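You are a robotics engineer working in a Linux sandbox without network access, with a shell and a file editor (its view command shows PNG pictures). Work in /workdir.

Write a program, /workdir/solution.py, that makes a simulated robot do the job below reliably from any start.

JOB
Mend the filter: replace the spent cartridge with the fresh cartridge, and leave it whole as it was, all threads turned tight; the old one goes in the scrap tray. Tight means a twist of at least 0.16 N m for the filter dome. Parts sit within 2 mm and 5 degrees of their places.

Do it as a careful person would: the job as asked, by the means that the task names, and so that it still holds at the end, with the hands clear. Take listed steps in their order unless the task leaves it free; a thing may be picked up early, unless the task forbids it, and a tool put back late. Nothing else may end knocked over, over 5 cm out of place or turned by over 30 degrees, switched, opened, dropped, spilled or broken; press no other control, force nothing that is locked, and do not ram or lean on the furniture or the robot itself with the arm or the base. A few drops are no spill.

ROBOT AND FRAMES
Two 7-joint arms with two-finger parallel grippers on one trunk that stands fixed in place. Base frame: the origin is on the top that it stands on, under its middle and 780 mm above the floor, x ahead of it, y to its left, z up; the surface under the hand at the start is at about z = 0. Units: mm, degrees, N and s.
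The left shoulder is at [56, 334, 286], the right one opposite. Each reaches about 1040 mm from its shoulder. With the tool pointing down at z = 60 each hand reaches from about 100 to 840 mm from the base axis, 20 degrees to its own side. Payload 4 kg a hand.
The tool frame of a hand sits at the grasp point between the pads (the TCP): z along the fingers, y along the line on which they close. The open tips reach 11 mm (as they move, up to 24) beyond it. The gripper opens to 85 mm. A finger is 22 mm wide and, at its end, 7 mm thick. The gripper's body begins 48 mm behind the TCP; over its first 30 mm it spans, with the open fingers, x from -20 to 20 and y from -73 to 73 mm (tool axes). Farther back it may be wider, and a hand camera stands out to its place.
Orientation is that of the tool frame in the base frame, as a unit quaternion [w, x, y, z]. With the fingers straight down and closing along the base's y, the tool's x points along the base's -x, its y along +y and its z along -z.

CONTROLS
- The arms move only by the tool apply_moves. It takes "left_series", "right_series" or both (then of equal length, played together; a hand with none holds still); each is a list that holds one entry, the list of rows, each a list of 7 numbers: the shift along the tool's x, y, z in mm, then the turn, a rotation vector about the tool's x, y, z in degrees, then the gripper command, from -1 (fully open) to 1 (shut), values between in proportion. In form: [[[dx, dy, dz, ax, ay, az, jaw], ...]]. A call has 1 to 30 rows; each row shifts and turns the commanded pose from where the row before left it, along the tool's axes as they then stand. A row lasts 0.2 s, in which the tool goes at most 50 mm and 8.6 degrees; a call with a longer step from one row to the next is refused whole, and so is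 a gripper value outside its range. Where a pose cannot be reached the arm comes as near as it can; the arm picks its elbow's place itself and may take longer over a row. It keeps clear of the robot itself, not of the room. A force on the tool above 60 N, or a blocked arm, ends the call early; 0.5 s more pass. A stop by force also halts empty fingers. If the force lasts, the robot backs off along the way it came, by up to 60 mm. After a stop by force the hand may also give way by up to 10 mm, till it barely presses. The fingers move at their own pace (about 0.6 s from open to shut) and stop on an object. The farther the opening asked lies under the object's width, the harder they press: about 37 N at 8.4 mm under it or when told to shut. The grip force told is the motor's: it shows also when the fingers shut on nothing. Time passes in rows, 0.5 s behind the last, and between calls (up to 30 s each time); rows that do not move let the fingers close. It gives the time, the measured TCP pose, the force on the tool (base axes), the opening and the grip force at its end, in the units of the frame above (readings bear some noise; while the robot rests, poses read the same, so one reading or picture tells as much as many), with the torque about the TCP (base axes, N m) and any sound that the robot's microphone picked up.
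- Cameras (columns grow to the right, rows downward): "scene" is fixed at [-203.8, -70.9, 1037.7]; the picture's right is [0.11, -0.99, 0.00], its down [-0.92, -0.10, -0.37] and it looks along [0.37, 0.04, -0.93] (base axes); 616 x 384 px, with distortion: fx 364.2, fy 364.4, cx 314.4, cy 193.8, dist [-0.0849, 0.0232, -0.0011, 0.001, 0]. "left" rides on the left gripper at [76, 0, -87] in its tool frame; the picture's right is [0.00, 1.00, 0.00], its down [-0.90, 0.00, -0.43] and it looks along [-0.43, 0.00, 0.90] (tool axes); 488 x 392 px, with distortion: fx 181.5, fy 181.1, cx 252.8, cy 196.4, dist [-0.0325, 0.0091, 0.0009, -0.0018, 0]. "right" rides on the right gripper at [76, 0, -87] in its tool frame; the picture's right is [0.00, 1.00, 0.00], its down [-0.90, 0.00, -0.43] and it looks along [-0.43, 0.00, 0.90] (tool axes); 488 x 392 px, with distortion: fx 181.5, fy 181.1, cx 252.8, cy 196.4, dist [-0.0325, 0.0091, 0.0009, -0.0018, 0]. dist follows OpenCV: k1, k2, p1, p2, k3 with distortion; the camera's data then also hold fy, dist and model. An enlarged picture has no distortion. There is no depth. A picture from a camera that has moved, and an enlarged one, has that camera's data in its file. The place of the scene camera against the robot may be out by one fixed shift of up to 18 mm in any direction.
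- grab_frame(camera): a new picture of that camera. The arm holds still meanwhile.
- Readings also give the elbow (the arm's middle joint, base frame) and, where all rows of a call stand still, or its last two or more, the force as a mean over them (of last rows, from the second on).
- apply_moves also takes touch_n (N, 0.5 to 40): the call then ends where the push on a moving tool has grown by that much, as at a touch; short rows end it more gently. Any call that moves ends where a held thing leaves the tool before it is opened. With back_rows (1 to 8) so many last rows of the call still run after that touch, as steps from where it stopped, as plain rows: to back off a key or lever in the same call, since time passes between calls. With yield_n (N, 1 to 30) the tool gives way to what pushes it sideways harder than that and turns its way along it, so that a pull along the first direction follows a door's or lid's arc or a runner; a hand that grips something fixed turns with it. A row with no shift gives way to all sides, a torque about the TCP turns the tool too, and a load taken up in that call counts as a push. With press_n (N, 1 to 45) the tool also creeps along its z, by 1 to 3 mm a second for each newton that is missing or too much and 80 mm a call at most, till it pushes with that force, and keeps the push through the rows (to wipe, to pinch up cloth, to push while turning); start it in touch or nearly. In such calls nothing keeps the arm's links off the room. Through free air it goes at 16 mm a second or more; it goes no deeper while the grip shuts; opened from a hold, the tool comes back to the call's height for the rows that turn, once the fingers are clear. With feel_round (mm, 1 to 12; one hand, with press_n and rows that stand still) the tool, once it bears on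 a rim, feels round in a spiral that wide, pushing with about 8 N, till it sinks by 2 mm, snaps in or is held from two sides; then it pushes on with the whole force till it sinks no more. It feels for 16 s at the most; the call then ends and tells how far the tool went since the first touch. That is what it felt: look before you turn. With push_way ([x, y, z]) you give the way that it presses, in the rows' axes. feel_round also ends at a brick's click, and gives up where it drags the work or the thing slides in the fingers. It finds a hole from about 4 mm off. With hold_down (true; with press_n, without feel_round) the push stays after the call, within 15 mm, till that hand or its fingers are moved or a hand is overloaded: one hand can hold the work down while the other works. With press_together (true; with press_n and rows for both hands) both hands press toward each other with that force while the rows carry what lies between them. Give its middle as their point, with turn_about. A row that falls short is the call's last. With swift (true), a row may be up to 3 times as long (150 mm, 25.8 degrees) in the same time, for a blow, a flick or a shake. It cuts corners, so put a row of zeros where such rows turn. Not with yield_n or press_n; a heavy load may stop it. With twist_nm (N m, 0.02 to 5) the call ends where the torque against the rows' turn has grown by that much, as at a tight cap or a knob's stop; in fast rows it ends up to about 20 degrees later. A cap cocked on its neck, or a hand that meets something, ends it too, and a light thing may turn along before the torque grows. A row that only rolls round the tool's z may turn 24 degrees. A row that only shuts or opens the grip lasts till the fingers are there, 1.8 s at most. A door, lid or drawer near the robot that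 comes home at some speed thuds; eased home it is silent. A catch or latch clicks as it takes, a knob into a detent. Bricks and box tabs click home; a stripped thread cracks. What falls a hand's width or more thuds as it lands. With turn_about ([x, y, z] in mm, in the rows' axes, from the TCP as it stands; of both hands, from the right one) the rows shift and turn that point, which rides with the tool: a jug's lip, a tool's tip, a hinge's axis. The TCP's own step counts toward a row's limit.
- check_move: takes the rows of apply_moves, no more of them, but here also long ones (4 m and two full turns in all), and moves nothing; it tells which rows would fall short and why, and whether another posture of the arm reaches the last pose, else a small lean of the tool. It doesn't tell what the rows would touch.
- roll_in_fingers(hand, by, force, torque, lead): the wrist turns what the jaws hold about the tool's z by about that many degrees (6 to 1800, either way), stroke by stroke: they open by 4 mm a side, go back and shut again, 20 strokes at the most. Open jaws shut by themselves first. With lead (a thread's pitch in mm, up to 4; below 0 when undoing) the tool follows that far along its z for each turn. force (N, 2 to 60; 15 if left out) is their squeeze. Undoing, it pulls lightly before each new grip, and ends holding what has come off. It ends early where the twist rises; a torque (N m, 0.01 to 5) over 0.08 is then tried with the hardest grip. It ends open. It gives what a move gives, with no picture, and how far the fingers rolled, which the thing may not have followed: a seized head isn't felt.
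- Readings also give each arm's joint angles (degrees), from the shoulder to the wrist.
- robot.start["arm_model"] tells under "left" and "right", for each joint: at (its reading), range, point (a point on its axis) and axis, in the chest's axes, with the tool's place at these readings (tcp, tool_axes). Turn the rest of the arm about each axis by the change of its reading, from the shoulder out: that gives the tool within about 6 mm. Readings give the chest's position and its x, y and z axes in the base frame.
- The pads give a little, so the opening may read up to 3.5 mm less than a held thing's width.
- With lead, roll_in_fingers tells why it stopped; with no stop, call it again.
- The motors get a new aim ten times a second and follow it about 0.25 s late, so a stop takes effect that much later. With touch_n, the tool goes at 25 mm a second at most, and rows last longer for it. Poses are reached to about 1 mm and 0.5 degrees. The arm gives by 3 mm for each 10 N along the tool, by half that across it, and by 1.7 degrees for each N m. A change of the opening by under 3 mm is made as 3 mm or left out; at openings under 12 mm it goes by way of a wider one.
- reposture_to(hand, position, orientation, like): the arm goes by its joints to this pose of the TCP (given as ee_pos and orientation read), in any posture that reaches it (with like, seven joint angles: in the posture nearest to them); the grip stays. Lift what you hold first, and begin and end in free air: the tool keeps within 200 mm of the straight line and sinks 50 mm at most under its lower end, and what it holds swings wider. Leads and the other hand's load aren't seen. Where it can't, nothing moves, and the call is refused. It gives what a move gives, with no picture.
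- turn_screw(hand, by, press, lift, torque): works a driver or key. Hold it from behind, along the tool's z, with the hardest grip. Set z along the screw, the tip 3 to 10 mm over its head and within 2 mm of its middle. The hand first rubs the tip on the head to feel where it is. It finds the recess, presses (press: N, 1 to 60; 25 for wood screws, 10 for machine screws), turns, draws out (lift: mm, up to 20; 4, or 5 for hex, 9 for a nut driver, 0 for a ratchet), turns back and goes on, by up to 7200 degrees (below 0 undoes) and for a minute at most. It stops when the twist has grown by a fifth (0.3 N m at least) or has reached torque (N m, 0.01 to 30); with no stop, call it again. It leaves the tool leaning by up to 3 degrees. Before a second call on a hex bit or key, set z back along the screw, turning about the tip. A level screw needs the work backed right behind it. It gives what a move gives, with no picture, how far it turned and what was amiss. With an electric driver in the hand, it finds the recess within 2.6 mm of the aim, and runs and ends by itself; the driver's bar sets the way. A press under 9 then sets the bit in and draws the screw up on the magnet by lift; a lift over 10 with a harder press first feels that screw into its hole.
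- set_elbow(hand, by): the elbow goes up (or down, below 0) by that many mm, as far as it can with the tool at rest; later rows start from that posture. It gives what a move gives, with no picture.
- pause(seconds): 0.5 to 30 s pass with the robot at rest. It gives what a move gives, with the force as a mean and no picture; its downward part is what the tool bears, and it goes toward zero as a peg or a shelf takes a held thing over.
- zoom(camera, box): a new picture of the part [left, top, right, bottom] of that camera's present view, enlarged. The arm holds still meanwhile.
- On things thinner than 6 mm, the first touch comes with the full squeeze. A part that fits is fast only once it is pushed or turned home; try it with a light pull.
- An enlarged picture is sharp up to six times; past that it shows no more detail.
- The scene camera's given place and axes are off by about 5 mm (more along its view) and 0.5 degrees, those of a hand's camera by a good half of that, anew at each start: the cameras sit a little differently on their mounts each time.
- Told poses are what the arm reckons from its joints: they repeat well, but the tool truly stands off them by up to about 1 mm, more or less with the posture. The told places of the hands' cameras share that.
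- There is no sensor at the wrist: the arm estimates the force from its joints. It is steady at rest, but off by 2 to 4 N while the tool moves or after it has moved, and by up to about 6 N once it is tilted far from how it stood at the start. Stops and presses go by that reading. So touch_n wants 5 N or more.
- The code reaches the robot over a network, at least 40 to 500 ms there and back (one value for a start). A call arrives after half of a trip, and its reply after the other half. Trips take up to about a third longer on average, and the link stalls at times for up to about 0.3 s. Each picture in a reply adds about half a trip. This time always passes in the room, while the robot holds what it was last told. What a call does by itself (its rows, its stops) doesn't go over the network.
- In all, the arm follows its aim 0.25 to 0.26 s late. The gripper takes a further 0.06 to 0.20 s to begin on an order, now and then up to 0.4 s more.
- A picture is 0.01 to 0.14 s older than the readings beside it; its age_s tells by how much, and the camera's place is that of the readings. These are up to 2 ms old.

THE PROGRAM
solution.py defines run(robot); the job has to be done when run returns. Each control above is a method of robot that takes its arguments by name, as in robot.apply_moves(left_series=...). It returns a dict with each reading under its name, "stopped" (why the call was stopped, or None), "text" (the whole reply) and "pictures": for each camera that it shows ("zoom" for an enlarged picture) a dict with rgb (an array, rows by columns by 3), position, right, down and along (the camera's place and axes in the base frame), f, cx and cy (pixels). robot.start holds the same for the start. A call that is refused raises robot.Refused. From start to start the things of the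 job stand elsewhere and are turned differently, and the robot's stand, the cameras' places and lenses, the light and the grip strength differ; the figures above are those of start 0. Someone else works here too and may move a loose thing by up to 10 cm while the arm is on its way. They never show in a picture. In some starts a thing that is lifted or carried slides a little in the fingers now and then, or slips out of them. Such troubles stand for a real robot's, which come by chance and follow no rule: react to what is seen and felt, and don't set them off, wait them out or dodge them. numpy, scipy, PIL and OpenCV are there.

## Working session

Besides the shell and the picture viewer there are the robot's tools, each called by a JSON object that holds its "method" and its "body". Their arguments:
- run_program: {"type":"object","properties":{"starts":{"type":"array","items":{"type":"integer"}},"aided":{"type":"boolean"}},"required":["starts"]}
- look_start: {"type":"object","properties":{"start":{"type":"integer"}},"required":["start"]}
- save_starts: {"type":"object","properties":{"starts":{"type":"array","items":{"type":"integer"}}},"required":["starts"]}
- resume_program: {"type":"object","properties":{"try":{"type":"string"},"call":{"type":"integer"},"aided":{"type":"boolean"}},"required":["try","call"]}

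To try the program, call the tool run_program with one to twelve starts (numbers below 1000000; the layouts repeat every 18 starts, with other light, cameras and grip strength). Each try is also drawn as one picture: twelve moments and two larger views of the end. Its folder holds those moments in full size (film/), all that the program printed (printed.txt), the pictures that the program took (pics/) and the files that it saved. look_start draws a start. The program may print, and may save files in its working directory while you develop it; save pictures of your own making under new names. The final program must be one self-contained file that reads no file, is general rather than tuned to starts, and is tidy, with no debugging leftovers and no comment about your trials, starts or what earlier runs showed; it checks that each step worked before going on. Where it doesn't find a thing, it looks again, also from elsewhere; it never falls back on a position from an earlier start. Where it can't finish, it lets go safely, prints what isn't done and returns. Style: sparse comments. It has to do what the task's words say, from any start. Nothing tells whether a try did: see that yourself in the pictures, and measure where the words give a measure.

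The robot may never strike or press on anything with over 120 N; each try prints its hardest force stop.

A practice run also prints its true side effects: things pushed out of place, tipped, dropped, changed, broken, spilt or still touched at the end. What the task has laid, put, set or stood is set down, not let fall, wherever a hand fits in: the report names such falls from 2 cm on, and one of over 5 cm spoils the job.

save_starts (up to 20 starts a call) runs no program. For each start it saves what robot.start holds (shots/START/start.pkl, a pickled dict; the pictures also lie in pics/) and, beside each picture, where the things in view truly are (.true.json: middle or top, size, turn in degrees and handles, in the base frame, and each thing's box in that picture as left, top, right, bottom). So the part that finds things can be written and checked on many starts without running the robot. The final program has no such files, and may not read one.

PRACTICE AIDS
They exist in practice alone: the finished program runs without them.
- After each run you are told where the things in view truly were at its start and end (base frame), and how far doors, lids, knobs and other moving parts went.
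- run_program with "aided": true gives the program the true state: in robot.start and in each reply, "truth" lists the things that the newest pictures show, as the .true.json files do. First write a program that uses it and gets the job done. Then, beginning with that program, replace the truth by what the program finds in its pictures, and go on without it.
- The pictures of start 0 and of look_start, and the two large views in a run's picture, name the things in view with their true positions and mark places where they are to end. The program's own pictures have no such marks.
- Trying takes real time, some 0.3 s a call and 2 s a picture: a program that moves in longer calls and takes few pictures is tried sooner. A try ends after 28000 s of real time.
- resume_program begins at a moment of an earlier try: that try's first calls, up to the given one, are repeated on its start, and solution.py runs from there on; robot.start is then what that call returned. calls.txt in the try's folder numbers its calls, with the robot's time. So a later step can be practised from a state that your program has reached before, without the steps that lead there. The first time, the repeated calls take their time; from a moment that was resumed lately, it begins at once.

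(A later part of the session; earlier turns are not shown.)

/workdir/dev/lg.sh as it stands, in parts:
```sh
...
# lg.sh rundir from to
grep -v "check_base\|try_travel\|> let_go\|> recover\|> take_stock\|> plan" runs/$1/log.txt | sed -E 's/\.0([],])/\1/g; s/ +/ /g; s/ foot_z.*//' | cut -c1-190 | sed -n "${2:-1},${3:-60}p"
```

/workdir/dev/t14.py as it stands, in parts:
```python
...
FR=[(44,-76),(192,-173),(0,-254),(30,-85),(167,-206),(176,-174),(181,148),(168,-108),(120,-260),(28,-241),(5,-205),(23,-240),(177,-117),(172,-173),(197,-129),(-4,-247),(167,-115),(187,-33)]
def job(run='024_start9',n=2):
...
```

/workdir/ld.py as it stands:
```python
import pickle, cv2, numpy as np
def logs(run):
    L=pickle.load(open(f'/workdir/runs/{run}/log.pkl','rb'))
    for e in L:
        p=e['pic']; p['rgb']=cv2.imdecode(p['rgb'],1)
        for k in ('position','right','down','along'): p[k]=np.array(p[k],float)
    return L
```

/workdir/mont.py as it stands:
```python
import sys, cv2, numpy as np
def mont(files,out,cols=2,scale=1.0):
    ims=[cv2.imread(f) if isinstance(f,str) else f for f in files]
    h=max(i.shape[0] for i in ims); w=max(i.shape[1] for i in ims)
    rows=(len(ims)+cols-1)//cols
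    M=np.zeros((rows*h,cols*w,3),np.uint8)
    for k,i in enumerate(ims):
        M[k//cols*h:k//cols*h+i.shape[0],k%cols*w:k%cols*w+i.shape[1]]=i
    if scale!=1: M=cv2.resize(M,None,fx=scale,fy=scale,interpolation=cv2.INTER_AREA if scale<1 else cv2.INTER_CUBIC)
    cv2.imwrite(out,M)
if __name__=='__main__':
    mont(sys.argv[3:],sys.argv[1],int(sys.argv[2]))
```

```bash
cd /workdir && grep -n "DROPPED\|PRINT" runs/037_start12/log.txt | cut -c1-200; wc -l runs/037_start12/log.txt; grep -n "" runs/037_start12/log.txt | tail -60 | cut -c1-260
```

```text
63:  268 PRINT Setback: the dome slipped out of the fingers
176:  608   DROPPED dome [89.5, -20.2, 133.8]
177:  608 PRINT Setback: the dome slipped out of the fingers (on purpose)
217:  846 PRINT Setback: the right arm is held back
220:  847 PRINT Setback: the right arm is held back
223:  848 PRINT Setback: the right arm is held back
226:  849 PRINT Setback: the right arm is held back
229:  850 PRINT Setback: the right arm is held back
232:  856 PRINT While letting go: the right arm is held back
233:  856 PRINT Not done: the dome is not screwed back on
233 runs/037_start12/log.txt
174:  600   - look_in_hand 5 = None load(slant 0 foot [ 0.  0. 83.]) foot [188.0, 124.3, 47.3] TRUE mid [188.0, 124.0, 107.0] tilt 0 foot_z 48.0
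175:  607   heard ['heard: thud']
176:  608   DROPPED dome [89.5, -20.2, 133.8]
177:  608 PRINT Setback: the dome slipped out of the fingers (on purpose)
178:  608 > recover
179:  608   > let_go
180:  612   > take_stock
181:  614     - try_travel [118.3, -5.7, 195.0, 0.0, 0.0, 2.2] = True j [41, 17, -47, 115, 16, 54, -95]
182:  615     - check_base = (0.24, -0.02) 0.97 [118.1, -5.8, 0.0] -88.8 TRUE yaw -88.0
183:  618     - sight dome [118.1, -5.8, 26.0] [0.0, 0.0, 1.0] = (-0.18, [112.5, -13.4, 26.0], [0.0, 0.0, 1.0]) TRUE mid [216.0, 232.0, 26.0] tilt 92 foot_z -33.0
184:  620     - sight brass [118.1, -5.8, 77.0] [0.0, 0.0, 1.0] = (0.27, [118.6, -6.3, 77.0], [0.0, 0.0, 1.0]) TRUE mid [119.0, -6.0, 89.0] tilt 0 foot_z 77.0
185:  620 > search dome
186:  623   - try_travel [130.0, 0.0, 300.0, 0.0, 0.0, 0.0] = True j [35, 9, -49, 101, 7, 72, -86]
187:  627   - sight dome [219.8, 230.0, 0.0] [0.0, 0.0, 1.0] = (-0.19, [220.9, 229.9, 0.0], [0.0, 0.0, 1.0]) TRUE mid [216.0, 232.0, 26.0] tilt 92 foot_z -33.0
188:  630   - sight dome [219.8, 241.8, 0.0] [0.0, 0.0, 1.0] = (-0.05, [218.4, 208.5, 28.0], [-0.02, 1.0, -0.03]) TRUE mid [216.0, 232.0, 26.0] tilt 92 foot_z -33.0
189:  656   - sight dome [218.5, 289.7, 28.0] [-0.0, -1.0, -0.03] = (-0.01, [219.2, 291.1, 28.0], [-0.03, -1.0, -0.03]) TRUE mid [216.0, 232.0, 26.0] tilt 92 foot_z -33.0
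190:  658   - sight dome [218.5, 209.8, 28.0] [0.0, 1.0, -0.03] = (-0.06, [218.4, 208.6, 28.0], [-0.02, 1.0, -0.03]) TRUE mid [216.0, 232.0, 26.0] tilt 92 foot_z -33.0
191:  661   - sight dome [240.7, 197.2, 46.0] [-1.0, 0.0, -0.03] = (-0.14, [232.3, 184.5, 46.0], [-0.99, 0.12, -0.03]) TRUE mid [216.0, 232.0, 26.0] tilt 92 foot_z -33.0
192:  666   - try_travel [130.0, -110.0, 270.0, 0.0, 0.0, 50.0] = True j [25, -9, -38, 120, -6, 67, -10]
193:  686   - try_travel [130.0, 110.0, 270.0, 0.0, 0.0, -50.0] = True j [60, 23, -30, 87, 12, 72, -142]
194:  690   - sight dome [216.9, 227.1, 0.0] [0.0, 0.0, 1.0] = (-0.20, [215.8, 228.5, 0.0], [0.0, 0.0, 1.0]) TRUE mid [216.0, 232.0, 26.0] tilt 92 foot_z -33.0
195:  693   - sight dome [118.9, -69.5, 0.0] [0.0, 0.0, 1.0] = (-0.15, [121.0, -25.3, 46.0], [0.02, -1.0, -0.03]) TRUE mid [216.0, 232.0, 26.0] tilt 92 foot_z -33.0
196:  716   - sight dome [216.0, 287.7, 28.0] [-0.0, -1.0, -0.03] = (0.02, [218.3, 290.2, 28.0], [-0.03, -1.0, -0.03]) TRUE mid [216.0, 232.0, 26.0] tilt 92 foot_z -33.0
197:  719   - sight dome [218.5, 210.4, 28.0] [0.0, 1.0, -0.03] = (-0.08, [218.4, 206.9, 28.0], [-0.03, 1.0, -0.03]) TRUE mid [216.0, 232.0, 26.0] tilt 92 foot_z -33.0
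198:  721   - sight dome [216.4, 172.4, 46.0] [0.0, 1.0, -0.03] = (-0.21, [215.6, 226.8, 0.0], [0.0, 0.0, 1.0]) TRUE mid [216.0, 232.0, 26.0] tilt 92 foot_z -33.0
199:  726   - try_travel [170.0, -60.0, 250.0, 0.0, 0.0, -70.0] = True j [44, 3, -24, 115, 1, 62, -139]
200:  748   - sight dome [41.6, -273.6, 28.0] [-0.71, 0.71, -0.03] = (-0.13, [-34.3, -183.7, 46.0], [0.69, -0.72, -0.03]) TRUE mid [216.0, 232.0, 26.0] tilt 92 foot_z -33.0
201:  751   - sight dome [7.8, -151.0, 46.0] [0.71, -0.71, -0.03] = (-0.07, [8.0, -150.8, 46.0], [0.71, -0.71, -0.03]) TRUE mid [216.0, 232.0, 26.0] tilt 92 foot_z -33.0
202:  753   - sight dome [5.2, -321.5, 28.0] [-0.26, 0.97, -0.03] = (-0.08, [23.2, -299.6, 28.0], [-0.69, 0.72, -0.03]) TRUE mid [216.0, 232.0, 26.0] tilt 92 foot_z -33.0
203:  759   - try_travel [170.0, 60.0, 250.0, 0.0, 0.0, 70.0] = True j [39, 23, -48, 96, 18, 68, -22]
204:  763   - sight dome [216.2, 224.1, 0.0] [0.0, 0.0, 1.0] = (-0.06, [219.0, 291.0, 28.0], [-0.04, -1.0, -0.03]) TRUE mid [216.0, 232.0, 26.0] tilt 92 foot_z -33.0
205:  788   - sight dome [296.1, 104.1, 46.0] [-0.0, -1.0, -0.03] = (-0.12, [294.2, -17.8, 46.0], [-0.01, 1.0, -0.03]) TRUE mid [216.0, 232.0, 26.0] tilt 92 foot_z -33.0
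206:  791   - sight dome [332.3, 3.4, 28.0] [0.0, 1.0, -0.03] = (-0.06, [328.6, 2.7, 28.0], [0.06, 1.0, -0.03]) TRUE mid [216.0, 232.0, 26.0] tilt 92 foot_z -33.0
207:  793   - sight dome [323.0, -31.5, 28.0] [-1.0, 0.0, -0.03] = (-0.13, [311.9, -21.3, 46.0], [-0.99, -0.12, -0.03]) TRUE mid [216.0, 232.0, 26.0] tilt 92 foot_z -33.0
208:  793 > take dome seat
209:  793   > plan dome seat
210:  793   < plan = (clear, [216.5, 237.2, 41.1, 0.0, 0.0, 88.2], load(slant -92 foot [53.  -0.  13.2])) 
211:  805   - try_travel [216.5, 237.2, 110.0, 0.0, 0.0, 88.2] = True j [55, 54, -41, 69, 35, 68, -9]
212:  806   - sight dome [218.3, 290.2, 28.0] [-0.03, -1.0, -0.03] False = (0.19, [217.3, 291.2, 28.0], [-0.02, -1.0, -0.03]) TRUE mid [216.0, 232.0, 26.0] tilt 92 foot_z -33.0
213:  818   - feel [216.0, 238.2, 41.1, 0.0, 0.0, 88.6] 10 5 = False [215.9, 238.5, 40.7, -0.1, -0.1, 88.4] F [-1.5, -1.4, 0.1]
214:  833 < take = clear 
215:  833 > put clear
216:  837   - look_in_hand 5 = None load(slant -92 foot [53.  -0.  13.2]) foot [217.5, 291.2, 73.9] TRUE mid [214.0, 231.0, 70.0] tilt 92 foot_z 11.0
217:  846 PRINT Setback: the right arm is held back
218:  846 > recover
219:  846   > put aside
220:  847 PRINT Setback: the right arm is held back
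221:  847 > recover
222:  847   > put aside
223:  848 PRINT Setback: the right arm is held back
224:  848 > recover
225:  848   > put aside
226:  849 PRINT Setback: the right arm is held back
227:  849 > recover
228:  849   > put aside
229:  850 PRINT Setback: the right arm is held back
230:  853 - feel [202.1, 63.3, 31.1, 0.0, 0.0, -90.1] 6 2.50 = True [211.1, 65.9, 76.6, 1.9, 0.4, -89.2] F [-2.6, 1.0, -2.7]
231:  853 > let_go
232:  856 PRINT While letting go: the right arm is held back
233:  856 PRINT Not done: the dome is not screwed back on
```

View /workdir/runs/037_start12/film.png

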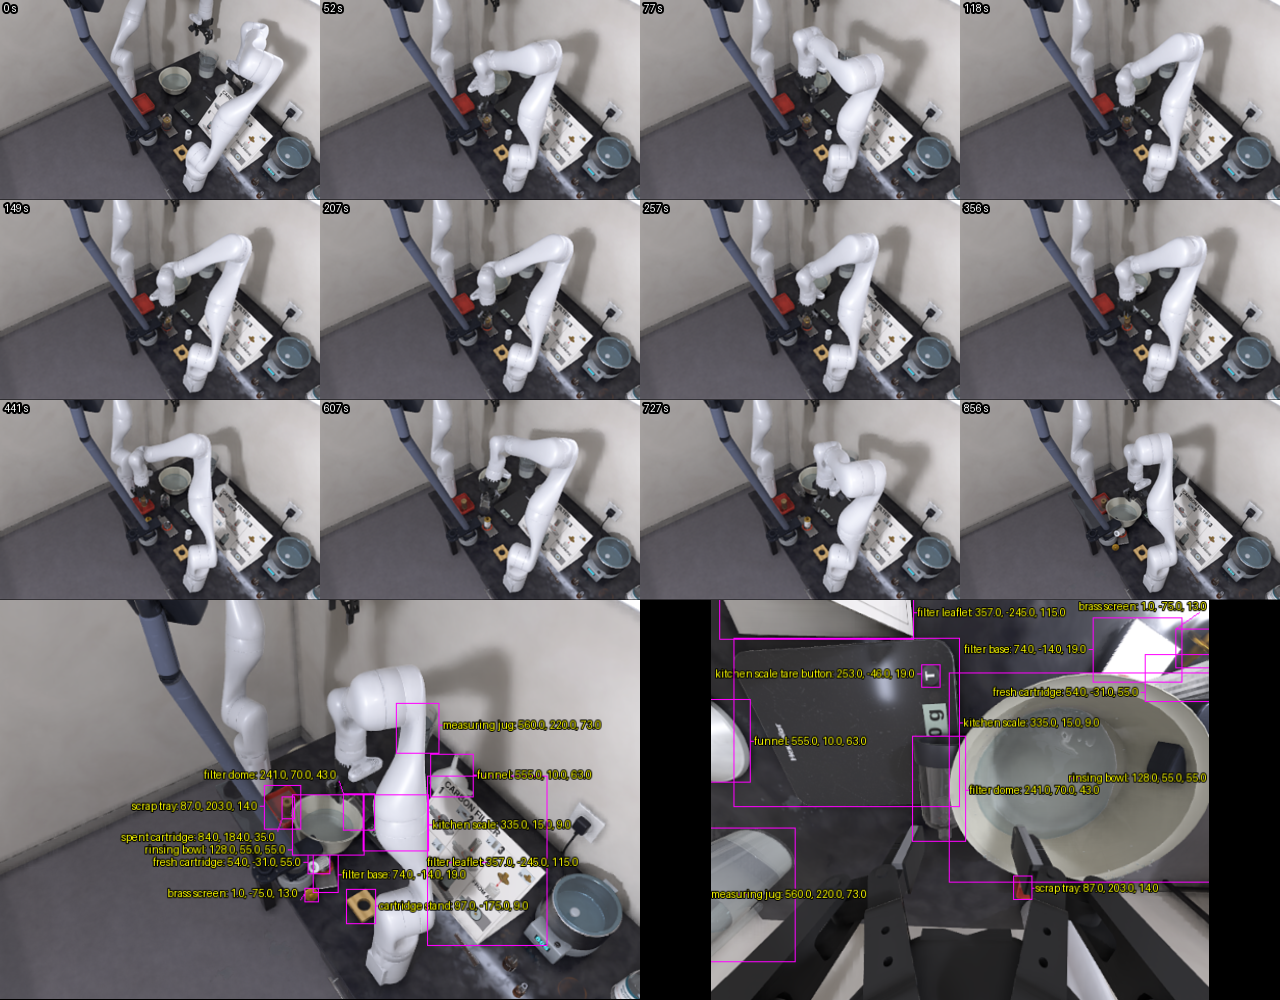

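```bash
cd /workdir && for s in 9 5; do echo == $s; n=$(grep -n DROPPED runs/037_start$s/log.txt | cut -d: -f1); sed -n "$n,\$p" runs/037_start$s/log.txt | grep -v "check_base\|try_travel\|> let_go\|> recover\|> take_stock\|> plan" | sed -E 's/\.0([],])/\1/g; s/ +/ /g; s/ foot_z.*//' | cut -c1-170 | head -36; done
```

```text
== 9
 669 DROPPED dome [138.7, 1.2, 136]
 669 PRINT Setback: the dome slipped out of the fingers (on purpose)
 679 - sight dome [117.1, -5.7, 26] [0, 0, 1] = (-0.20, [118.7, -5.8, 26], [0, 0, 1]) TRUE mid [213, -46, 39] tilt 77
 680 - sight brass [117.1, -5.7, 77] [0, 0, 1] = (0.26, [117.7, -5.6, 77], [0, 0, 1]) TRUE mid [118, -5, 89] tilt 0
 680 > search dome
 688 - sight dome [199.2, -43.7, 0] [0, 0, 1] = (-0.13, [263.3, -46.3, 28], [-1, -0.02, -0.03]) TRUE mid [213, -46, 39] tilt 77
 691 - sight dome [199.6, -8.5, 18] [0, 0, 1] = (-0.05, [137.2, 0.4, 46], [1, 0.02, -0.03]) TRUE mid [213, -46, 39] tilt 77
 715 - sight dome [152.2, -45.8, 46] [1, 0, -0.03] = (-0.02, [152, -46.8, 46], [1, 0.02, -0.03]) TRUE mid [213, -46, 39] tilt 77
 718 - sight dome [149.8, -28.3, 28] [1, 0, -0.03] = (-0.09, [151.6, -26.9, 46], [1, -0.03, -0.03]) TRUE mid [213, -46, 39] tilt 77
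 720 - sight dome [241, -21.5, 46] [-1, 0, -0.03] = (-0.13, [238.9, -33.8, 46], [-0.99, 0.14, -0.03]) TRUE mid [213, -46, 39] tilt 77
 729 - sight dome [163.1, -53.9, 18] [0, 0, 1] = (-0.31, [163.7, -51.9, 0], [0, 0, 1]) TRUE mid [213, -46, 39] tilt 77
 731 - sight dome [273.6, -56.4, 0] [0, 0, 1] = (-0.26, [273, -59.4, 0], [0, 0, 1]) TRUE mid [213, -46, 39] tilt 77
 748 - sight dome [150.3, -44.9, 46] [1, 0, -0.03] = (-0.01, [151.9, -56.6, 46], [0.99, 0.14, -0.03]) TRUE mid [213, -46, 39] tilt 77
 751 - sight dome [147, -31.6, 28] [1, 0, -0.03] = (-0.05, [149.9, -36.1, 46], [1, 0.05, -0.03]) TRUE mid [213, -46, 39] tilt 77
 783 - sight dome [149.6, -49, 28] [1, 0, -0.03] = (-0.02, [149.5, -50, 28], [1, -0.01, -0.03]) TRUE mid [213, -46, 39] tilt 77
 786 - sight dome [50.6, -115.1, 46] [0.26, 0.97, -0.03] = (-0.15, [50.3, -114.8, 46], [0.26, 0.96, -0.03]) TRUE mid [213, -46, 39] tilt 77
 789 - sight dome [229.3, 11.5, 46] [1, 0, -0.03] = (-0.12, [350, 26.9, 46], [-0.98, -0.19, -0.03]) TRUE mid [213, -46, 39] tilt 77
 814 - sight dome [58.8, -230.1, 46] [-0.71, -0.71, -0.03] = (-0.13, [42.4, -230.4, 28], [-0.57, -0.82, -0.03]) TRUE mid [213, -46, 39] tilt 77
 817 - sight dome [42, -273.9, 28] [-0.71, 0.71, -0.03] = (-0.12, [-32.2, -184.3, 46], [0.7, -0.71, -0.03]) TRUE mid [213, -46, 39] tilt 77
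 820 - sight dome [155.8, -67.3, 46] [0.97, 0.26, -0.03] = (-0.02, [152.7, -47.5, 46], [1, 0.07, -0.03]) TRUE mid [213, -46, 39] tilt 77
 850 - sight dome [329.6, 3.7, 28] [0, 1, -0.03] = (-0.05, [326.4, 2.8, 28], [0.06, 1, -0.03]) TRUE mid [213, -46, 39] tilt 77
 853 - sight dome [295.7, 104.5, 46] [-0, -1, -0.03] = (-0.10, [291.5, -18, 46], [0.02, 1, -0.03]) TRUE mid [213, -46, 39] tilt 77
 856 - sight dome [261.9, -53.3, 46] [-0.97, 0.26, -0.03] = (-0.03, [153.4, -47.6, 28], [0.99, -0.11, -0.03]) TRUE mid [213, -46, 39] tilt 77
 866 - sight dome [194.6, -46.1, 0] [0, 0, 1] = (-0.06, [235.7, -47.4, 28], [-1, -0.03, -0.03]) TRUE mid [213, -46, 39] tilt 77
 868 - sight dome [259.2, 185.1, 0] [0, 0, 1] = (-0.18, [305.1, 234, 28], [-0.87, -0.49, -0.03]) TRUE mid [213, -46, 39] tilt 77
 871 - sight dome [218, -46.1, 0] [0, 0, 1] = (-0.01, [254.2, -48.1, 28], [-1, -0.02, -0.03]) TRUE mid [213, -46, 39] tilt 77
 898 - sight dome [256.8, -45.7, 28] [-1, 0, -0.03] = (-0.01, [254, -48.2, 28], [-1, -0.01, -0.03]) TRUE mid [213, -46, 39] tilt 77
 900 - sight dome [151.9, -48.2, 28] [1, 0, -0.03] = (-0.07, [151.4, -49.2, 28], [1, 0.01, -0.03]) TRUE mid [213, -46, 39] tilt 77
 903 - sight dome [218.4, -137.8, 28] [0, 1, -0.03] = (-0.07, [228.6, -138.6, 28], [-0.06, 1, -0.03]) TRUE mid [213, -46, 39] tilt 77
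 911 - sight dome [384, -28, 0] [0, 0, 1] = (-0.13, [412.5, 39, 28], [-0.64, -0.77, -0.03]) TRUE mid [213, -46, 39] tilt 77
 914 - sight dome [384.7, 10.8, 18] [0, 0, 1] = (-0.27, [383.3, 23.5, 0], [0, 0, 1]) TRUE mid [213, -46, 39] tilt 77
 917 - sight dome [424.2, -44.3, 18] [0, 0, 1] = (-0.06, [495.6, -9.7, 28], [-1, 0.01, -0.03]) TRUE mid [213, -46, 39] tilt 77
 946 - sight dome [428.1, -38.8, 46] [-1, 0, -0.03] = (-0.05, [427.5, -34.6, 28], [-1, 0, -0.03]) TRUE mid [213, -46, 39] tilt 77
 949 - sight dome [428.1, -70.4, 46] [-1, 0, -0.03] = (-0.06, [427, -66.4, 46], [-1, 0, -0.03]) TRUE mid [213, -46, 39] tilt 77
 951 - sight dome [321.3, -60.6, 28] [1, 0, -0.03] = (-0.11, [322.2, -63.1, 28], [1, 0.01, -0.03]) TRUE mid [213, -46, 39] tilt 77
 961 - sight dome [470.1, 109.1, 0] [0, 0, 1] = (-0.18, [530, 120.7, 46], [-0.99, -0.15, -0.03]) TRUE mid [213, -46, 39] tilt 77
== 5
 707 DROPPED dome [214.5, -83, 136.4]
 707 PRINT Setback: the dome slipped out of the fingers (on purpose)
 718 - sight dome [116.6, -4.5, 26] [0, 0, 1] = (-0.17, [110.8, -2, 26], [0, 0, 1]) TRUE mid [261, -138, 53] tilt 61
 720 - sight brass [116.6, -4.5, 77] [0, 0, 1] = (0.27, [116.9, -3.8, 77], [0, 0, 1]) TRUE mid [117, -4, 89] tilt 0
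 720 > search dome
 728 - sight dome [225, -112.9, 0] [0, 0, 1] = (-0.15, [204.3, -183.9, 28], [0.35, 0.94, -0.03]) TRUE mid [261, -138, 53] tilt 61
 731 - sight dome [209, -95.5, 18] [0, 0, 1] = (-0.14, [158.9, -155.7, 46], [0.67, 0.75, -0.03]) TRUE mid [261, -138, 53] tilt 61
 757 - sight dome [150.4, -176.2, 46] [0.87, 0.5, -0.03] = (-0.10, [145.5, -164.6, 46], [0.94, 0.34, -0.03]) TRUE mid [261, -138, 53] tilt 61
 760 - sight dome [221.4, -150.6, 28] [0.26, 0.97, -0.03] = (-0.11, [240.8, -152.8, 46], [0.05, 1, -0.03]) TRUE mid [261, -138, 53] tilt 61
 769 - sight dome [219.5, -122, 0] [0, 0, 1] = (-0.23, [219.4, -122.9, 0], [0, 0, 1]) TRUE mid [261, -138, 53] tilt 61
 787 - sight dome [197.6, -122.7, 28] [0.97, -0.26, -0.03] = (0.01, [314.1, -157.6, 28], [-0.96, 0.27, -0.03]) TRUE mid [261, -138, 53] tilt 61
 816 - sight dome [64.5, -85.2, 28] [0, 1, -0.03] = (-0.15, [71.1, -82.4, 46], [-0, 1, -0.03]) TRUE mid [261, -138, 53] tilt 61
 818 - sight dome [230.8, 9.4, 28] [1, 0, -0.03] = (-0.10, [340.8, 19.6, 28], [-1, -0.05, -0.03]) TRUE mid [261, -138, 53] tilt 61
 821 - sight dome [341.7, 4.1, 28] [-0.97, -0.26, -0.03] = (-0.09, [340.7, 0.3, 46], [-1, -0.08, -0.03]) TRUE mid [261, -138, 53] tilt 61
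 829 - sight dome [207, -133.5, 0] [0, 0, 1] = (-0.27, [204.9, -130.9, 18], [0, 0, 1]) TRUE mid [261, -138, 53] tilt 61
 832 - sight dome [220.5, -130.8, 0] [0, 0, 1] = (-0.22, [223.3, -134.9, 0], [0, 0, 1]) TRUE mid [261, -138, 53] tilt 61
 852 - sight dome [7.8, -156.2, 46] [0.71, -0.71, -0.03] = (-0.07, [8.6, -153.2, 46], [0.7, -0.71, -0.03]) TRUE mid [261, -138, 53] tilt 61
 854 - sight dome [7.6, -322, 28] [-0.26, 0.97, -0.03] = (-0.09, [33, -293.6, 46], [-0.71, 0.71, -0.03]) TRUE mid [261, -138, 53] tilt 61
 857 - sight dome [41.5, -276.6, 28] [-0.71, 0.71, -0.03] = (-0.11, [-40.5, -192.5, 28], [0.71, -0.7, -0.03]) TRUE mid [261, -138, 53] tilt 61
 889 - sight dome [324.4, 5.4, 46] [0, 1, -0.03] = (-0.05, [329.9, 4.2, 28], [0.05, 1, -0.03]) TRUE mid [261, -138, 53] tilt 61
 892 - sight dome [291.3, 104.4, 46] [-0, -1, -0.03] = (-0.07, [282.6, -17.1, 46], [0.04, 1, -0.03]) TRUE mid [261, -138, 53] tilt 61
 894 - sight dome [307.1, 104.1, 28] [-0, -1, -0.03] = (-0.10, [296, -16.4, 46], [0.01, 1, -0.03]) TRUE mid [261, -138, 53] tilt 61
 894 > take dome seat
 908 - swing (450, -470, 380) (-20, 14, 0, 74, 0, 92) = None j [-19, 13, 0, 77, 0, 89, 20] [450.2, -470.2, 379.6, 0.1, 0, -0]
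 914 - swing (150, 0, 380) (70, 5, 0, 88, 0, 87) = None j [65, 3, -10, 89, 0, 86, -75] [150.2, 0.6, 379.8, -0.3, -0, -0.1]
 914 < plan = (aside, [238.6, -136.4, 33.2, 0, 30, -195.7], load(slant 62 foot [-65.3 -0. 43.7])) 
 926 - sight dome [314.1, -157.6, 28] [-0.96, 0.27, -0.03] False = (-0.08, [322.7, -155.9, 28], [-0.96, 0.28, -0.03]) TRUE mid [261, -138, 53] tilt 61
 926 PRINT Setback: the dome is not where it was seen
 940 - sight dome [117.6, -5, 26] [0, 0, 1] = (-0.12, [119.7, 2.9, 26], [0, 0, 1]) TRUE mid [261, -138, 53] tilt 61
 942 - sight brass [117.6, -5, 77] [0, 0, 1] = (0.24, [117.8, -4.3, 77], [0, 0, 1]) TRUE mid [117, -4, 89] tilt 0
 942 > search dome
 952 - sight dome [226.2, -115.7, 0] [0, 0, 1] = (-0.14, [205.5, -184.5, 28], [0.34, 0.94, -0.03]) TRUE mid [261, -138, 53] tilt 61
 955 - sight dome [207.9, -103.8, 0] [0, 0, 1] = (-0.12, [163.3, -160.8, 28], [0.63, 0.78, -0.03]) TRUE mid [261, -138, 53] tilt 61
 986 - sight dome [108.9, -182.4, 46] [0, 1, -0.03] = (-0.06, [107.4, -182.1, 46], [0, 1, -0.03]) TRUE mid [261, -138, 53] tilt 61
 989 - sight dome [30.4, -42.3, 28] [0.26, -0.97, -0.03] = (-0.11, [40.2, -40.8, 46], [0.25, -0.97, -0.03]) TRUE mid [261, -138, 53] tilt 61
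 992 - sight dome [-2.5, -155.8, 28] [0, 1, -0.03] = (-0.07, [-4.1, -36.6, 28], [0.03, -1, -0.03]) TRUE mid [261, -138, 53] tilt 61
```

```bash
cd /workdir && ls runs/037_start9/ runs/037_start9/film; python - <<'E'
from PIL import Image
ims=[]
for s in (5,9,11):
    im=Image.open(f'/workdir/runs/037_start{s}/film.png'); ims.append(im.crop((640,600,1280,1000)))
o=Image.new('RGB',(1280,800))
for k,i in enumerate(ims): o.paste(i,(640*(k%2),400*(k//2)))
o.save('m1.png')
E
```

```text
runs/037_start9/:
calls.txt
film
film.png
log.pkl
log.txt
pics
printed.txt
solution.py

runs/037_start9/film:
00_0s.png
01_86s.png
02_222s.png
03_426s.png
04_826s.png
05_1190s.png
06_1955s.png
07_2726s.png
08_3412s.png
09_4017s.png
10_4982s.png
11_5683s.png
```

View /workdir/m1.png

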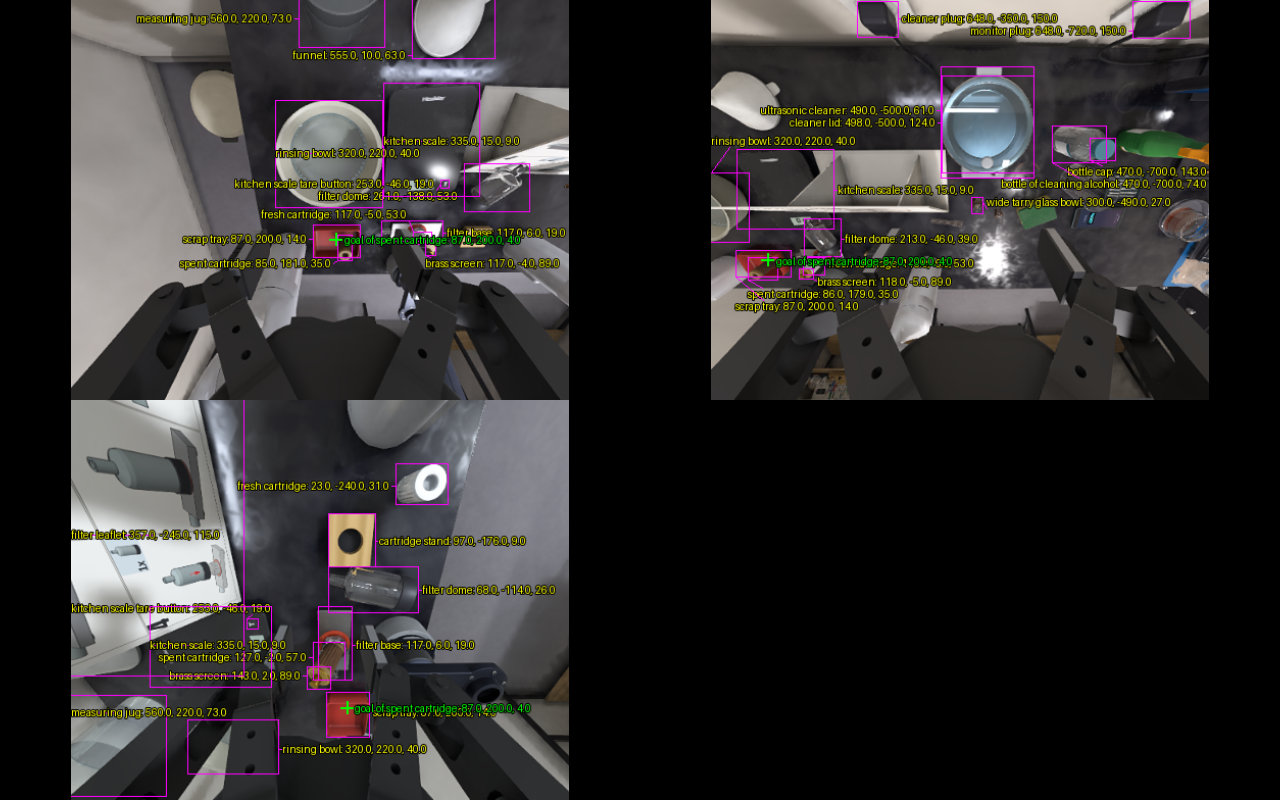

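```bash
cd /workdir && for f in runs/*/printed.txt; do d=$(dirname $f); if grep -q "slipped out of the fingers$" $f; then echo "$(basename $d): $(grep 'slipped out of the fingers$' $f | sed 's/.*Setback: the //; s/ slipped.*//' | tr '\n' ',') | $(tail -1 $f | cut -c1-50)"; fi; done; ls runs | wc -l
```

```text
024_start32: dome, | 869 Done: the fresh cartridge is in, the dome is t
026_start13: dome, | 3159 Not done: the spent cartridge is not in the t
028_start5: dome, | 1316 Done: the fresh cartridge is in, the dome is 
029_start45: brass screen, | 774 Not done: the brass screen is not on the fresh
030_start51: spent cartridge, | 934 Done: the fresh cartridge is in, the dome is t
032_start40: dome, | 1072 Done: the fresh cartridge is in, the dome is 
034_start65: brass screen, | Done: the fresh cartridge is in, the dome is tight
034_start66: dome, | Done: the fresh cartridge is in, the dome is tight
035_start58: brass screen, | UNDO deg:torque/base 3:0.24/0.0 6:0.18/0.0 9:0.11/
036_start7076: dome,dome, | Not done: the dome is not screwed back on
037_start12: dome, | 856 Not done: the dome is not screwed back on
037_start7: dome, | 1024 Done: the fresh cartridge is in, the dome is 
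138
```

```bash
cd /workdir && for f in runs/*/log.txt; do grep -n "slipped out of the fingers$" $f | cut -d: -f1 | while read n; do p=$(sed -n "${n}p" $f | sed 's/.*Setback: the //; s/ .*//'); echo "$(dirname $f | xargs basename) $p t=$(sed -n "${n}p" $f | awk '{print $1}') before: $(sed -n "1,${n}p" $f | grep -E '> (put|take) ' | tail -1 | awk '{print $1,$3,$4,$5}') after: $(sed -n "${n},\$p" $f | grep "sight $p" | head -1 | sed 's/.*TRUE//')"; done; done; cat dev/hooks.py
```

```text
024_start32 dome t=511 before: 509 put seat  after:  mid [179.0, 96.0, 59.0] tilt 0 foot_z 0.0
026_start13 dome t=246 before: 244 put aside  after:  mid [117.0, -7.0, 85.0] tilt 0 foot_z 26.0
028_start5 dome t=887 before: 886 put seat  after:  mid [167.0, 95.0, 59.0] tilt 0 foot_z 0.0
029_start45 brass t=328 before: 323 put aside  after:  mid [208.0, 41.0, 12.0] tilt 127 foot_z 0.0
030_start51 spent t=363 before: 359 put tray  after:  mid [18.0, 121.0, 16.0] tilt 91 foot_z -15.0
032_start40 dome t=663 before: 662 put seat  after:  mid [178.0, 94.0, 59.0] tilt 0 foot_z 0.0
035_start58 brass t=310 before: 303 put aside  after:  mid [161.0, 138.0, 12.0] tilt 0 foot_z 0.0
037_start12 dome t=268 before: 265 put aside  after:  mid [118.0, -5.0, 85.0] tilt 0 foot_z 26.0
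037_start7 dome t=682 before: 681 put seat  after:  mid [177.0, 88.0, 59.0] tilt 0 foot_z 0.0


# ======== development hooks ========
import pickle, traceback, time as _time
_OUT=open('log.txt','w'); LOG=[]; T={}; _J=[None]; _depth=[0]
np.set_printoptions(suppress=True,linewidth=200)
def _now():
    j=_J[0]; return max(a.reply.get('time_s',0) for a in j.arms) if j else 0
def note(*a): _OUT.write(f'{_now():5.0f} '+'  '*_depth[0]+' '.join(str(x) for x in a)+'\n'); _OUT.flush()
def _f(x):
    if isinstance(x,Part): return x.name.split()[0]
    if isinstance(x,Arm): return x.side
    if isinstance(x,Load): return f'load(slant {x.slant:.0f} foot {np.round(x.foot,1)})'
    if isinstance(x,(View,)): return 'view'
    if isinstance(x,np.ndarray): return str(np.round(x,2 if np.abs(x).max(initial=0)<=1 else 1).tolist())
    if isinstance(x,(float,np.floating)): return f'{x:.2f}'
    if isinstance(x,(tuple,list)): return '('+', '.join(_f(v) for v in x[:6])+')'
    return str(x)[:60]
def _wrap(cls,name,enter=False,extra=None):
    fn=getattr(cls,name)
    def w(self,*a,**k):
        if enter: note('>',name,*map(_f,a))
        _depth[0]+=1
        try: r=fn(self,*a,**k)
        finally: _depth[0]-=1
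        if not enter or r is not None: note('<' if enter else '-',name,*([] if enter else map(_f,a)),'=',_f(r),extra(self,*a) if extra else '')
        return r
    setattr(cls,name,w)
_NAME={'dome':'filter dome','brass screen':'brass screen','spent cartridge':'spent cartridge','fresh cartridge':'fresh cartridge'}
def _true(part):
    t=T.get(_NAME[part.name]); return f"TRUE mid {t['centre']} tilt {t.get('tilt')} foot_z {t['centre'][2]-part.height/2}" if t else ''
for n in ('use','calibrate','find_base','find_tray','search','take_stock','take','put','lower','unscrew','screw_on','recover','realign','let_go','plan','feel_top'):
    if n!='use': _wrap(Job,n,True)
_wrap(Job,'sight',extra=lambda s,p,*a:_true(p))
_wrap(Job,'check_base',extra=lambda s:f"{s.base.score:.2f} {_f(s.base.centre)} {s.base.yaw:.1f} "+(f"TRUE yaw {T['filter base']['yaw']}" if 'filter base' in T else ''))
_wrap(Job,'look_in_hand',extra=lambda s,*a:f'{_f(s.arm.load)} foot {_f(s.arm.load.at(s.arm.pose)[0])} '+_true(s.arm.load.part))
_wrap(Job,'twist',extra=lambda s,*a:f"z {s.arm.pose[2]:.1f} h {s.arm.pose[5]:.0f} F {s.arm['contact_force'][2]} T {s.arm['wrist_torque'][2]}")
_wrap(Job,'try_travel',extra=lambda s,*a:f"j {s.arm['joint angles'].astype(int).tolist()}")
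_wrap(Job,'stroke') if False else None
_wrap(Arm,'swing',extra=lambda s,*a:f"j {s['joint angles'].astype(int).tolist()} {_f(s.pose)}")
_wrap(Arm,'feel',extra=lambda s,*a:f"{_f(s.pose)} F {s['contact_force'].tolist()}")
_wrap(Base,'fit',extra=lambda s,v,*a:f'{getattr(s,"score",0):.2f} mount {_f(v[0].mount)}') if False else None
_ask=Arm.ask
def _ask2(self,control,**k):
    r=_ask(self,control,**k)
    for t in r.get('truth',[]) or []: T[t['name']]=t
    if control=='check_move' and 'fall short' in r['text']: note('check_move:',r['text'][:200].replace('\n',' '))
    if 'out of reach' in r.get('text',''): note('OUT OF REACH',[l for l in r['text'].split('\n') if 'out of reach' in l])
    if r.get('sound') or 'heard' in r.get('text',''): note('heard',[l for l in r['text'].split('\n') if 'heard' in l])
    if r.get('stopped') and not ('touch_n' in k or 'twist_nm' in k): note('stopped:',r['stopped'][:150])
    return r
Arm.ask=_ask2
_look=Arm.look
def _look2(self,*a,**k):
    v=_look(self,*a,**k); p=dict(v.picture); p['rgb']=cv2.imencode('.png',np.asarray(p['rgb'],np.uint8))[1]
    LOG.append(dict(tag='/'.join(f.name for f in traceback.extract_stack()[:-1] if hasattr(Job,f.name)),side=self.side,pic=p,pose=self.pose,mount=self.mount,truth=dict(T),time=_now(),args=a,
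                    load=self.load and (self.load.part.name,*self.load.at(self.pose))))
    return v
Arm.look=_look2
_cal=Job.calibrate
def _cal2(self):
    _cal(self); note('mount',self.arm.side,_f(self.arm.mount-self.arm.told_mount),f'{self.base.score:.2f}',_f(self.base.centre),f'{self.base.yaw:.1f}')
Job.calibrate=_cal2
_init=Job.__init__
def _init2(self,robot): _init(self,robot); _J[0]=self
Job.__init__=_init2
_print=print
def print(*a): note('PRINT',*a); _print(f'{_now():.0f}',*[str(x)[:110] for x in a])
_run=run
def epilogue(job): pass
def run(robot):
    try:
        _run(robot); epilogue(_J[0])
    except Exception: note(traceback.format_exc()); _print(traceback.format_exc()[-900:])
    pickle.dump(LOG,open('log.pkl','wb'))
```

```bash
cd /workdir && tail -22 runs/037_start12/calls.txt | cut -c1-330; cat dev/t47.py; cat dev/common.py; cat dev/t14.py
```

```text
519 820.7 s pause
520 821.7 s apply_moves
521 822.9 s pause
522 823.9 s apply_moves
523 825.1 s pause
524 826.1 s apply_moves
525 831.9 s apply_moves
526 833.4 s apply_moves
527 835.4 s apply_moves
528 836.7 s pause
529 836.9 s zoom
530 838.8 s pause
531 839.1 s grab_frame
532 840.0 s check_move
533 846.0 s apply_moves
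534 847.0 s apply_moves
535 848.0 s apply_moves
536 848.9 s apply_moves
537 849.9 s apply_moves
538 852.6 s apply_moves
539 853.9 s apply_moves
540 856.1 s apply_moves
import os; os.environ['OMP_NUM_THREADS']='1'; os.environ['OPENBLAS_NUM_THREADS']='1'
from t14 import *
import copy, multiprocessing as mp
cv2.setNumThreads(1)
J=job('026_start5',5)
BOX=[((117,-5),(27.5,64.5),0),((117,70),(8,14),0),((335,15),(105,80),4),((87,200),(46,63),0),((97,-175),(28,28),0),((357,-245),(87,165),0)]
CYL=[((0,0),50),((60,330),48),((60,-330),48),((320,220),75)]
def gap(p):
    g=[np.linalg.norm((np.abs((np.r_[p[:2]-np.array(c),0]@turn([0,0,y]))[:2])-h).clip(0)) for c,h,y in BOX]
    return min(g+[apart(p,c)-r for c,r in CYL])
def free(part,x,y,b):
    axis=level(float(b)); side=level(b+90.)
    hs=np.linspace(0,part.height,9); rs=np.interp(hs,part.heights,part.radii)
    if part.name=='brass screen': return gap(np.array([x,y]))>17 and x>0
    return all(gap(np.array([x,y,0])+(h-part.height/2)*axis+s*r*.95*side)>0 for h,r in zip(hs,rs) for s in(-1,0,1)) and x>0
def sample(name,rng):
    part=getattr(J,name)
    while True:
        x,y,b=rng.normal(160,50),rng.normal(-10,80),rng.uniform(0,360)
        if free(part,x,y,b): break
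    d=level(b+90.)*rng.choice([-1,1])
    for _ in range(int(rng.uniform(0,120))):
        if not free(part,x+d[0],y+d[1],b): break
        x,y=x+d[0],y+d[1]
    return int(round(x)),int(round(y)),int(b)
def chain(case):
    name,ang,x,y,b=case
    j=copy.deepcopy(J); j.fresh.known=False
    j.spent.place(np.array([83,183,4.]))
    j.stack={'dome':[j.fresh,j.screen],'screen':[j.fresh],'fresh':[],'spent':[]}[name]; j.restack()
    if name!='dome': j.dome.place(np.array([187,-75,0.]) if apart((x,y),(187,-75))>85 else np.array([177,105,0.]))
    if name in('fresh','spent'): j.screen.place(np.array([197,15,0.]) if apart((x,y),(197,15))>70 else np.array([57,90,0.]) if apart((x,y),(57,90))>70 else np.array([197,-190,0.]))
    part=getattr(j,name); axis=leaning(ang,[b])[0]
    part.place(np.array([x,y,part.lift(axis)])-axis*[1,1,0]*part.height/2,axis)
    s=''; G0=TRAY if name=='spent' else SEAT
    for _ in range(5):
        a=part.rest_tilt(part.axis); done=None
        for dbt,goal in product((False,True),[G0]*(G0==TRAY or a<40)+[ASIDE]+[CLEAR]*(a>0)):
            o=cheapest((ps[0][0],arm,ps) for arm in j.arms for ps in [[p for p in j.plans(arm,part,goal) if (p[0]>DOUBT)==dbt]] if ps)
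            for c,arm,ps in o:
                for _,g,load,rest in ps[:15]:
                    if next(j.routes(arm,plumb((117,-5),290,0),j.hover(g,part),None),None) and next(j.routes(arm,j.raised(g,load),j.raised(rest,load),load),None):
                        done=_,arm,g,load,rest; break
                if done: break
            if done: break
        if not done: return case,False,s+' NONE'
        c,arm,g,load,rest=done
        s+=f' {goal}:{arm.side[0]}{c:.0f} r{g[3]:.0f} {g[4]:.0f}>{rest[4]:.0f}'+(f'({rest[0]:.0f},{rest[1]:.0f})' if goal in(ASIDE,CLEAR) else '')+'?'*dbt
        if goal==G0: return case,True,s
        f,ax=load.at(rest); ang=part.rest_tilt(ax) if tilt(ax)>60 or goal==CLEAR else 0; ax=leaning(ang,[bearing(ax)])[0]
        part.place(np.r_[f[:2],part.lift(ax)],ax); part.laid_at+=[part.middle*[1,1,0]]*(goal==CLEAR)
    return case,False,s+' LOOP'
if __name__=='__main__':
    rng=np.random.default_rng(0); name,ang=sys.argv[1],int(sys.argv[2])
    cases=[(name,ang,*sample(name,rng)) for _ in range(int(os.environ.get('N',50)))]+[('dome',92,184,25,74)]*(name=='dome')
    with mp.Pool(2) as p: res=p.map(chain,cases,1)
    print(name,ang,sum(r[1] for r in res),'of',len(res),'doubtful',sum(r[1] and '?' in r[2] for r in res))
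    for r in res:
        if not r[1] or ('?' in r[2] and os.environ.get('V')): print(r[0][2:],r[2][:130])
import sys, glob, pickle, cv2, numpy as np
sys.path.insert(0,'/workdir')
from ld import logs
from mont import mont
def source(*names):
    return ''.join(open(f).read() for f in sorted(glob.glob('/workdir/src/?_*.py')) if not names or f.split('/')[-1][0] in names)
RUNS=[r.split('/')[-2] for r in sorted(glob.glob('/workdir/runs/01[456]_*/log.pkl'))]
def draw(v,pts,s=2,col=(0,255,0),im=None):
    if im is None: im=cv2.resize(v.rgb[:,:,::-1].astype(np.uint8),None,fx=s,fy=s,interpolation=cv2.INTER_CUBIC)
    for u in (v.project(np.array(pts))+.5)*s-.5:
        cv2.circle(im,(int(u[0]*16),int(u[1]*16)),14,col,-1,cv2.LINE_AA,4)
    return im
np.set_printoptions(linewidth=200,suppress=True)
def V(e,m,g): return g['View'](e['pic'],e['pose'][:3],np.array(m,float))
from common import *
import time
exec(source()); G=globals()
class R: start=pickle.load(open('/workdir/shots/0/start.pkl','rb'))
FR=[(44,-76),(192,-173),(0,-254),(30,-85),(167,-206),(176,-174),(181,148),(168,-108),(120,-260),(28,-241),(5,-205),(23,-240),(177,-117),(172,-173),(197,-129),(-4,-247),(167,-115),(187,-33)]
def job(run='024_start9',n=2):
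    j=Job(R); j.base.centre=np.array([117.,-5,0]); j.base.yaw=90; j.base.known=True; j.restack()
    L=[e for e in logs(run) if e['tag'].endswith('overview') and abs(e['pose'][4])<5 and e['pose'][0]<400]
    seen=set()
    for k,e in enumerate(L):
        key=tuple((e['pose'][[0,1,5]]/60).round())
        if k>1 and key in seen or len(seen)>=n: continue
        seen.add(key); v=V(e,e['mount'],G); j.counter.add(v,v.project(v.tcp-25*UP)[1]-5)
        if k==0: j.tray.find(v,j.base)
        if n==1 and k==1: break
    j.threaded=False; j.restack(); return j
if __name__=='__main__':
  import copy
  j0=job(sys.argv[1] if len(sys.argv)>1 else '024_start9',1)
  for k,F in enumerate(FR):
    j=copy.deepcopy(j0)
    j.fresh.place(np.array([*F,0.])); r,l=j.arms; t0=time.time()
    s=f'{k} {F}'
    for part,goal in ((j.dome,ASIDE),(j.screen,ASIDE),(j.spent,TRAY),(j.fresh,SEAT),(j.screen,SEAT),(j.dome,SEAT)):
        o=cheapest((ps[0][0]+8*(a is l),a,ps[0][1:]) for a in (r,l) for ps in [j.plans(a,part,goal)] if ps)
        if not o: s+=' NONE'; break
        c,arm,p=o[0]
        if arm is l: r,l=l,r
        g,load,rest=p
        if part in j.stack: j.stack.pop()
        way=next(j.routes(arm,j.raised(g,load),j.raised(rest,load),load),None)
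        if goal==ASIDE: s+=f' {part.name[:2]}{rest[:2].round().astype(int)}'
        if part is j.fresh: s+=f' | {[(a.side[0],int(c)) for c,a,_ in o]} {g[4]:.0f}/{g[5]:.0f}>{rest[4]:.0f}/{rest[5]:.0f}'+(f' z{way[0][2]:.0f}'+'d'*(len(way)-3) if way else ' NOWAY')
        if part is j.fresh:
            w=next(j.routes(arm,plumb((117,-5),290,0),j.hover(g,part),None),None); s+=f' {[int(p[2]) for p in w] if w else None}'
        part.place(*load.at(rest))
        if goal==SEAT: j.stack.append(part)
    print(s,f'{time.time()-t0:.1f}s')
```

```bash
cd /workdir/dev && cat > t50.py <<'E'
from t14 import *
ims=[]
for run,n in (('037_start12',1),('037_start12',6),('037_start9',1),('037_start9',8)):
    j=job(run,n); c=j.counter
    im=np.zeros(c.ever.shape+(3,),np.uint8); im[c.ever]=(90,90,90); im[c.ground]=(0,130,0); im[c.maps['bulky']<20]+=np.array((0,0,70),np.uint8); im[c.maps['bulky']<0]=(0,0,220)
    im=cv2.resize(im,None,fx=2,fy=2,interpolation=cv2.INTER_NEAREST)
    def px(p): return tuple(int(v) for v in ((np.array(p[:2])-c.cells[0,0,:2])/3*2)[::-1])
    cv2.circle(im,px((320,220)),60,(255,255,255)); 
    for f in FR: cv2.circle(im,px(f),10,(255,255,0))
    cv2.circle(im,px((117,-5)),18,(0,255,255))
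    ims.append(im[::-1,::-1][200:600,150:650])
cv2.imwrite('../m1.png',np.vstack([np.hstack(ims[:2]),np.hstack(ims[2:])]))
E
python t50.py
```

```text
(no output)
```

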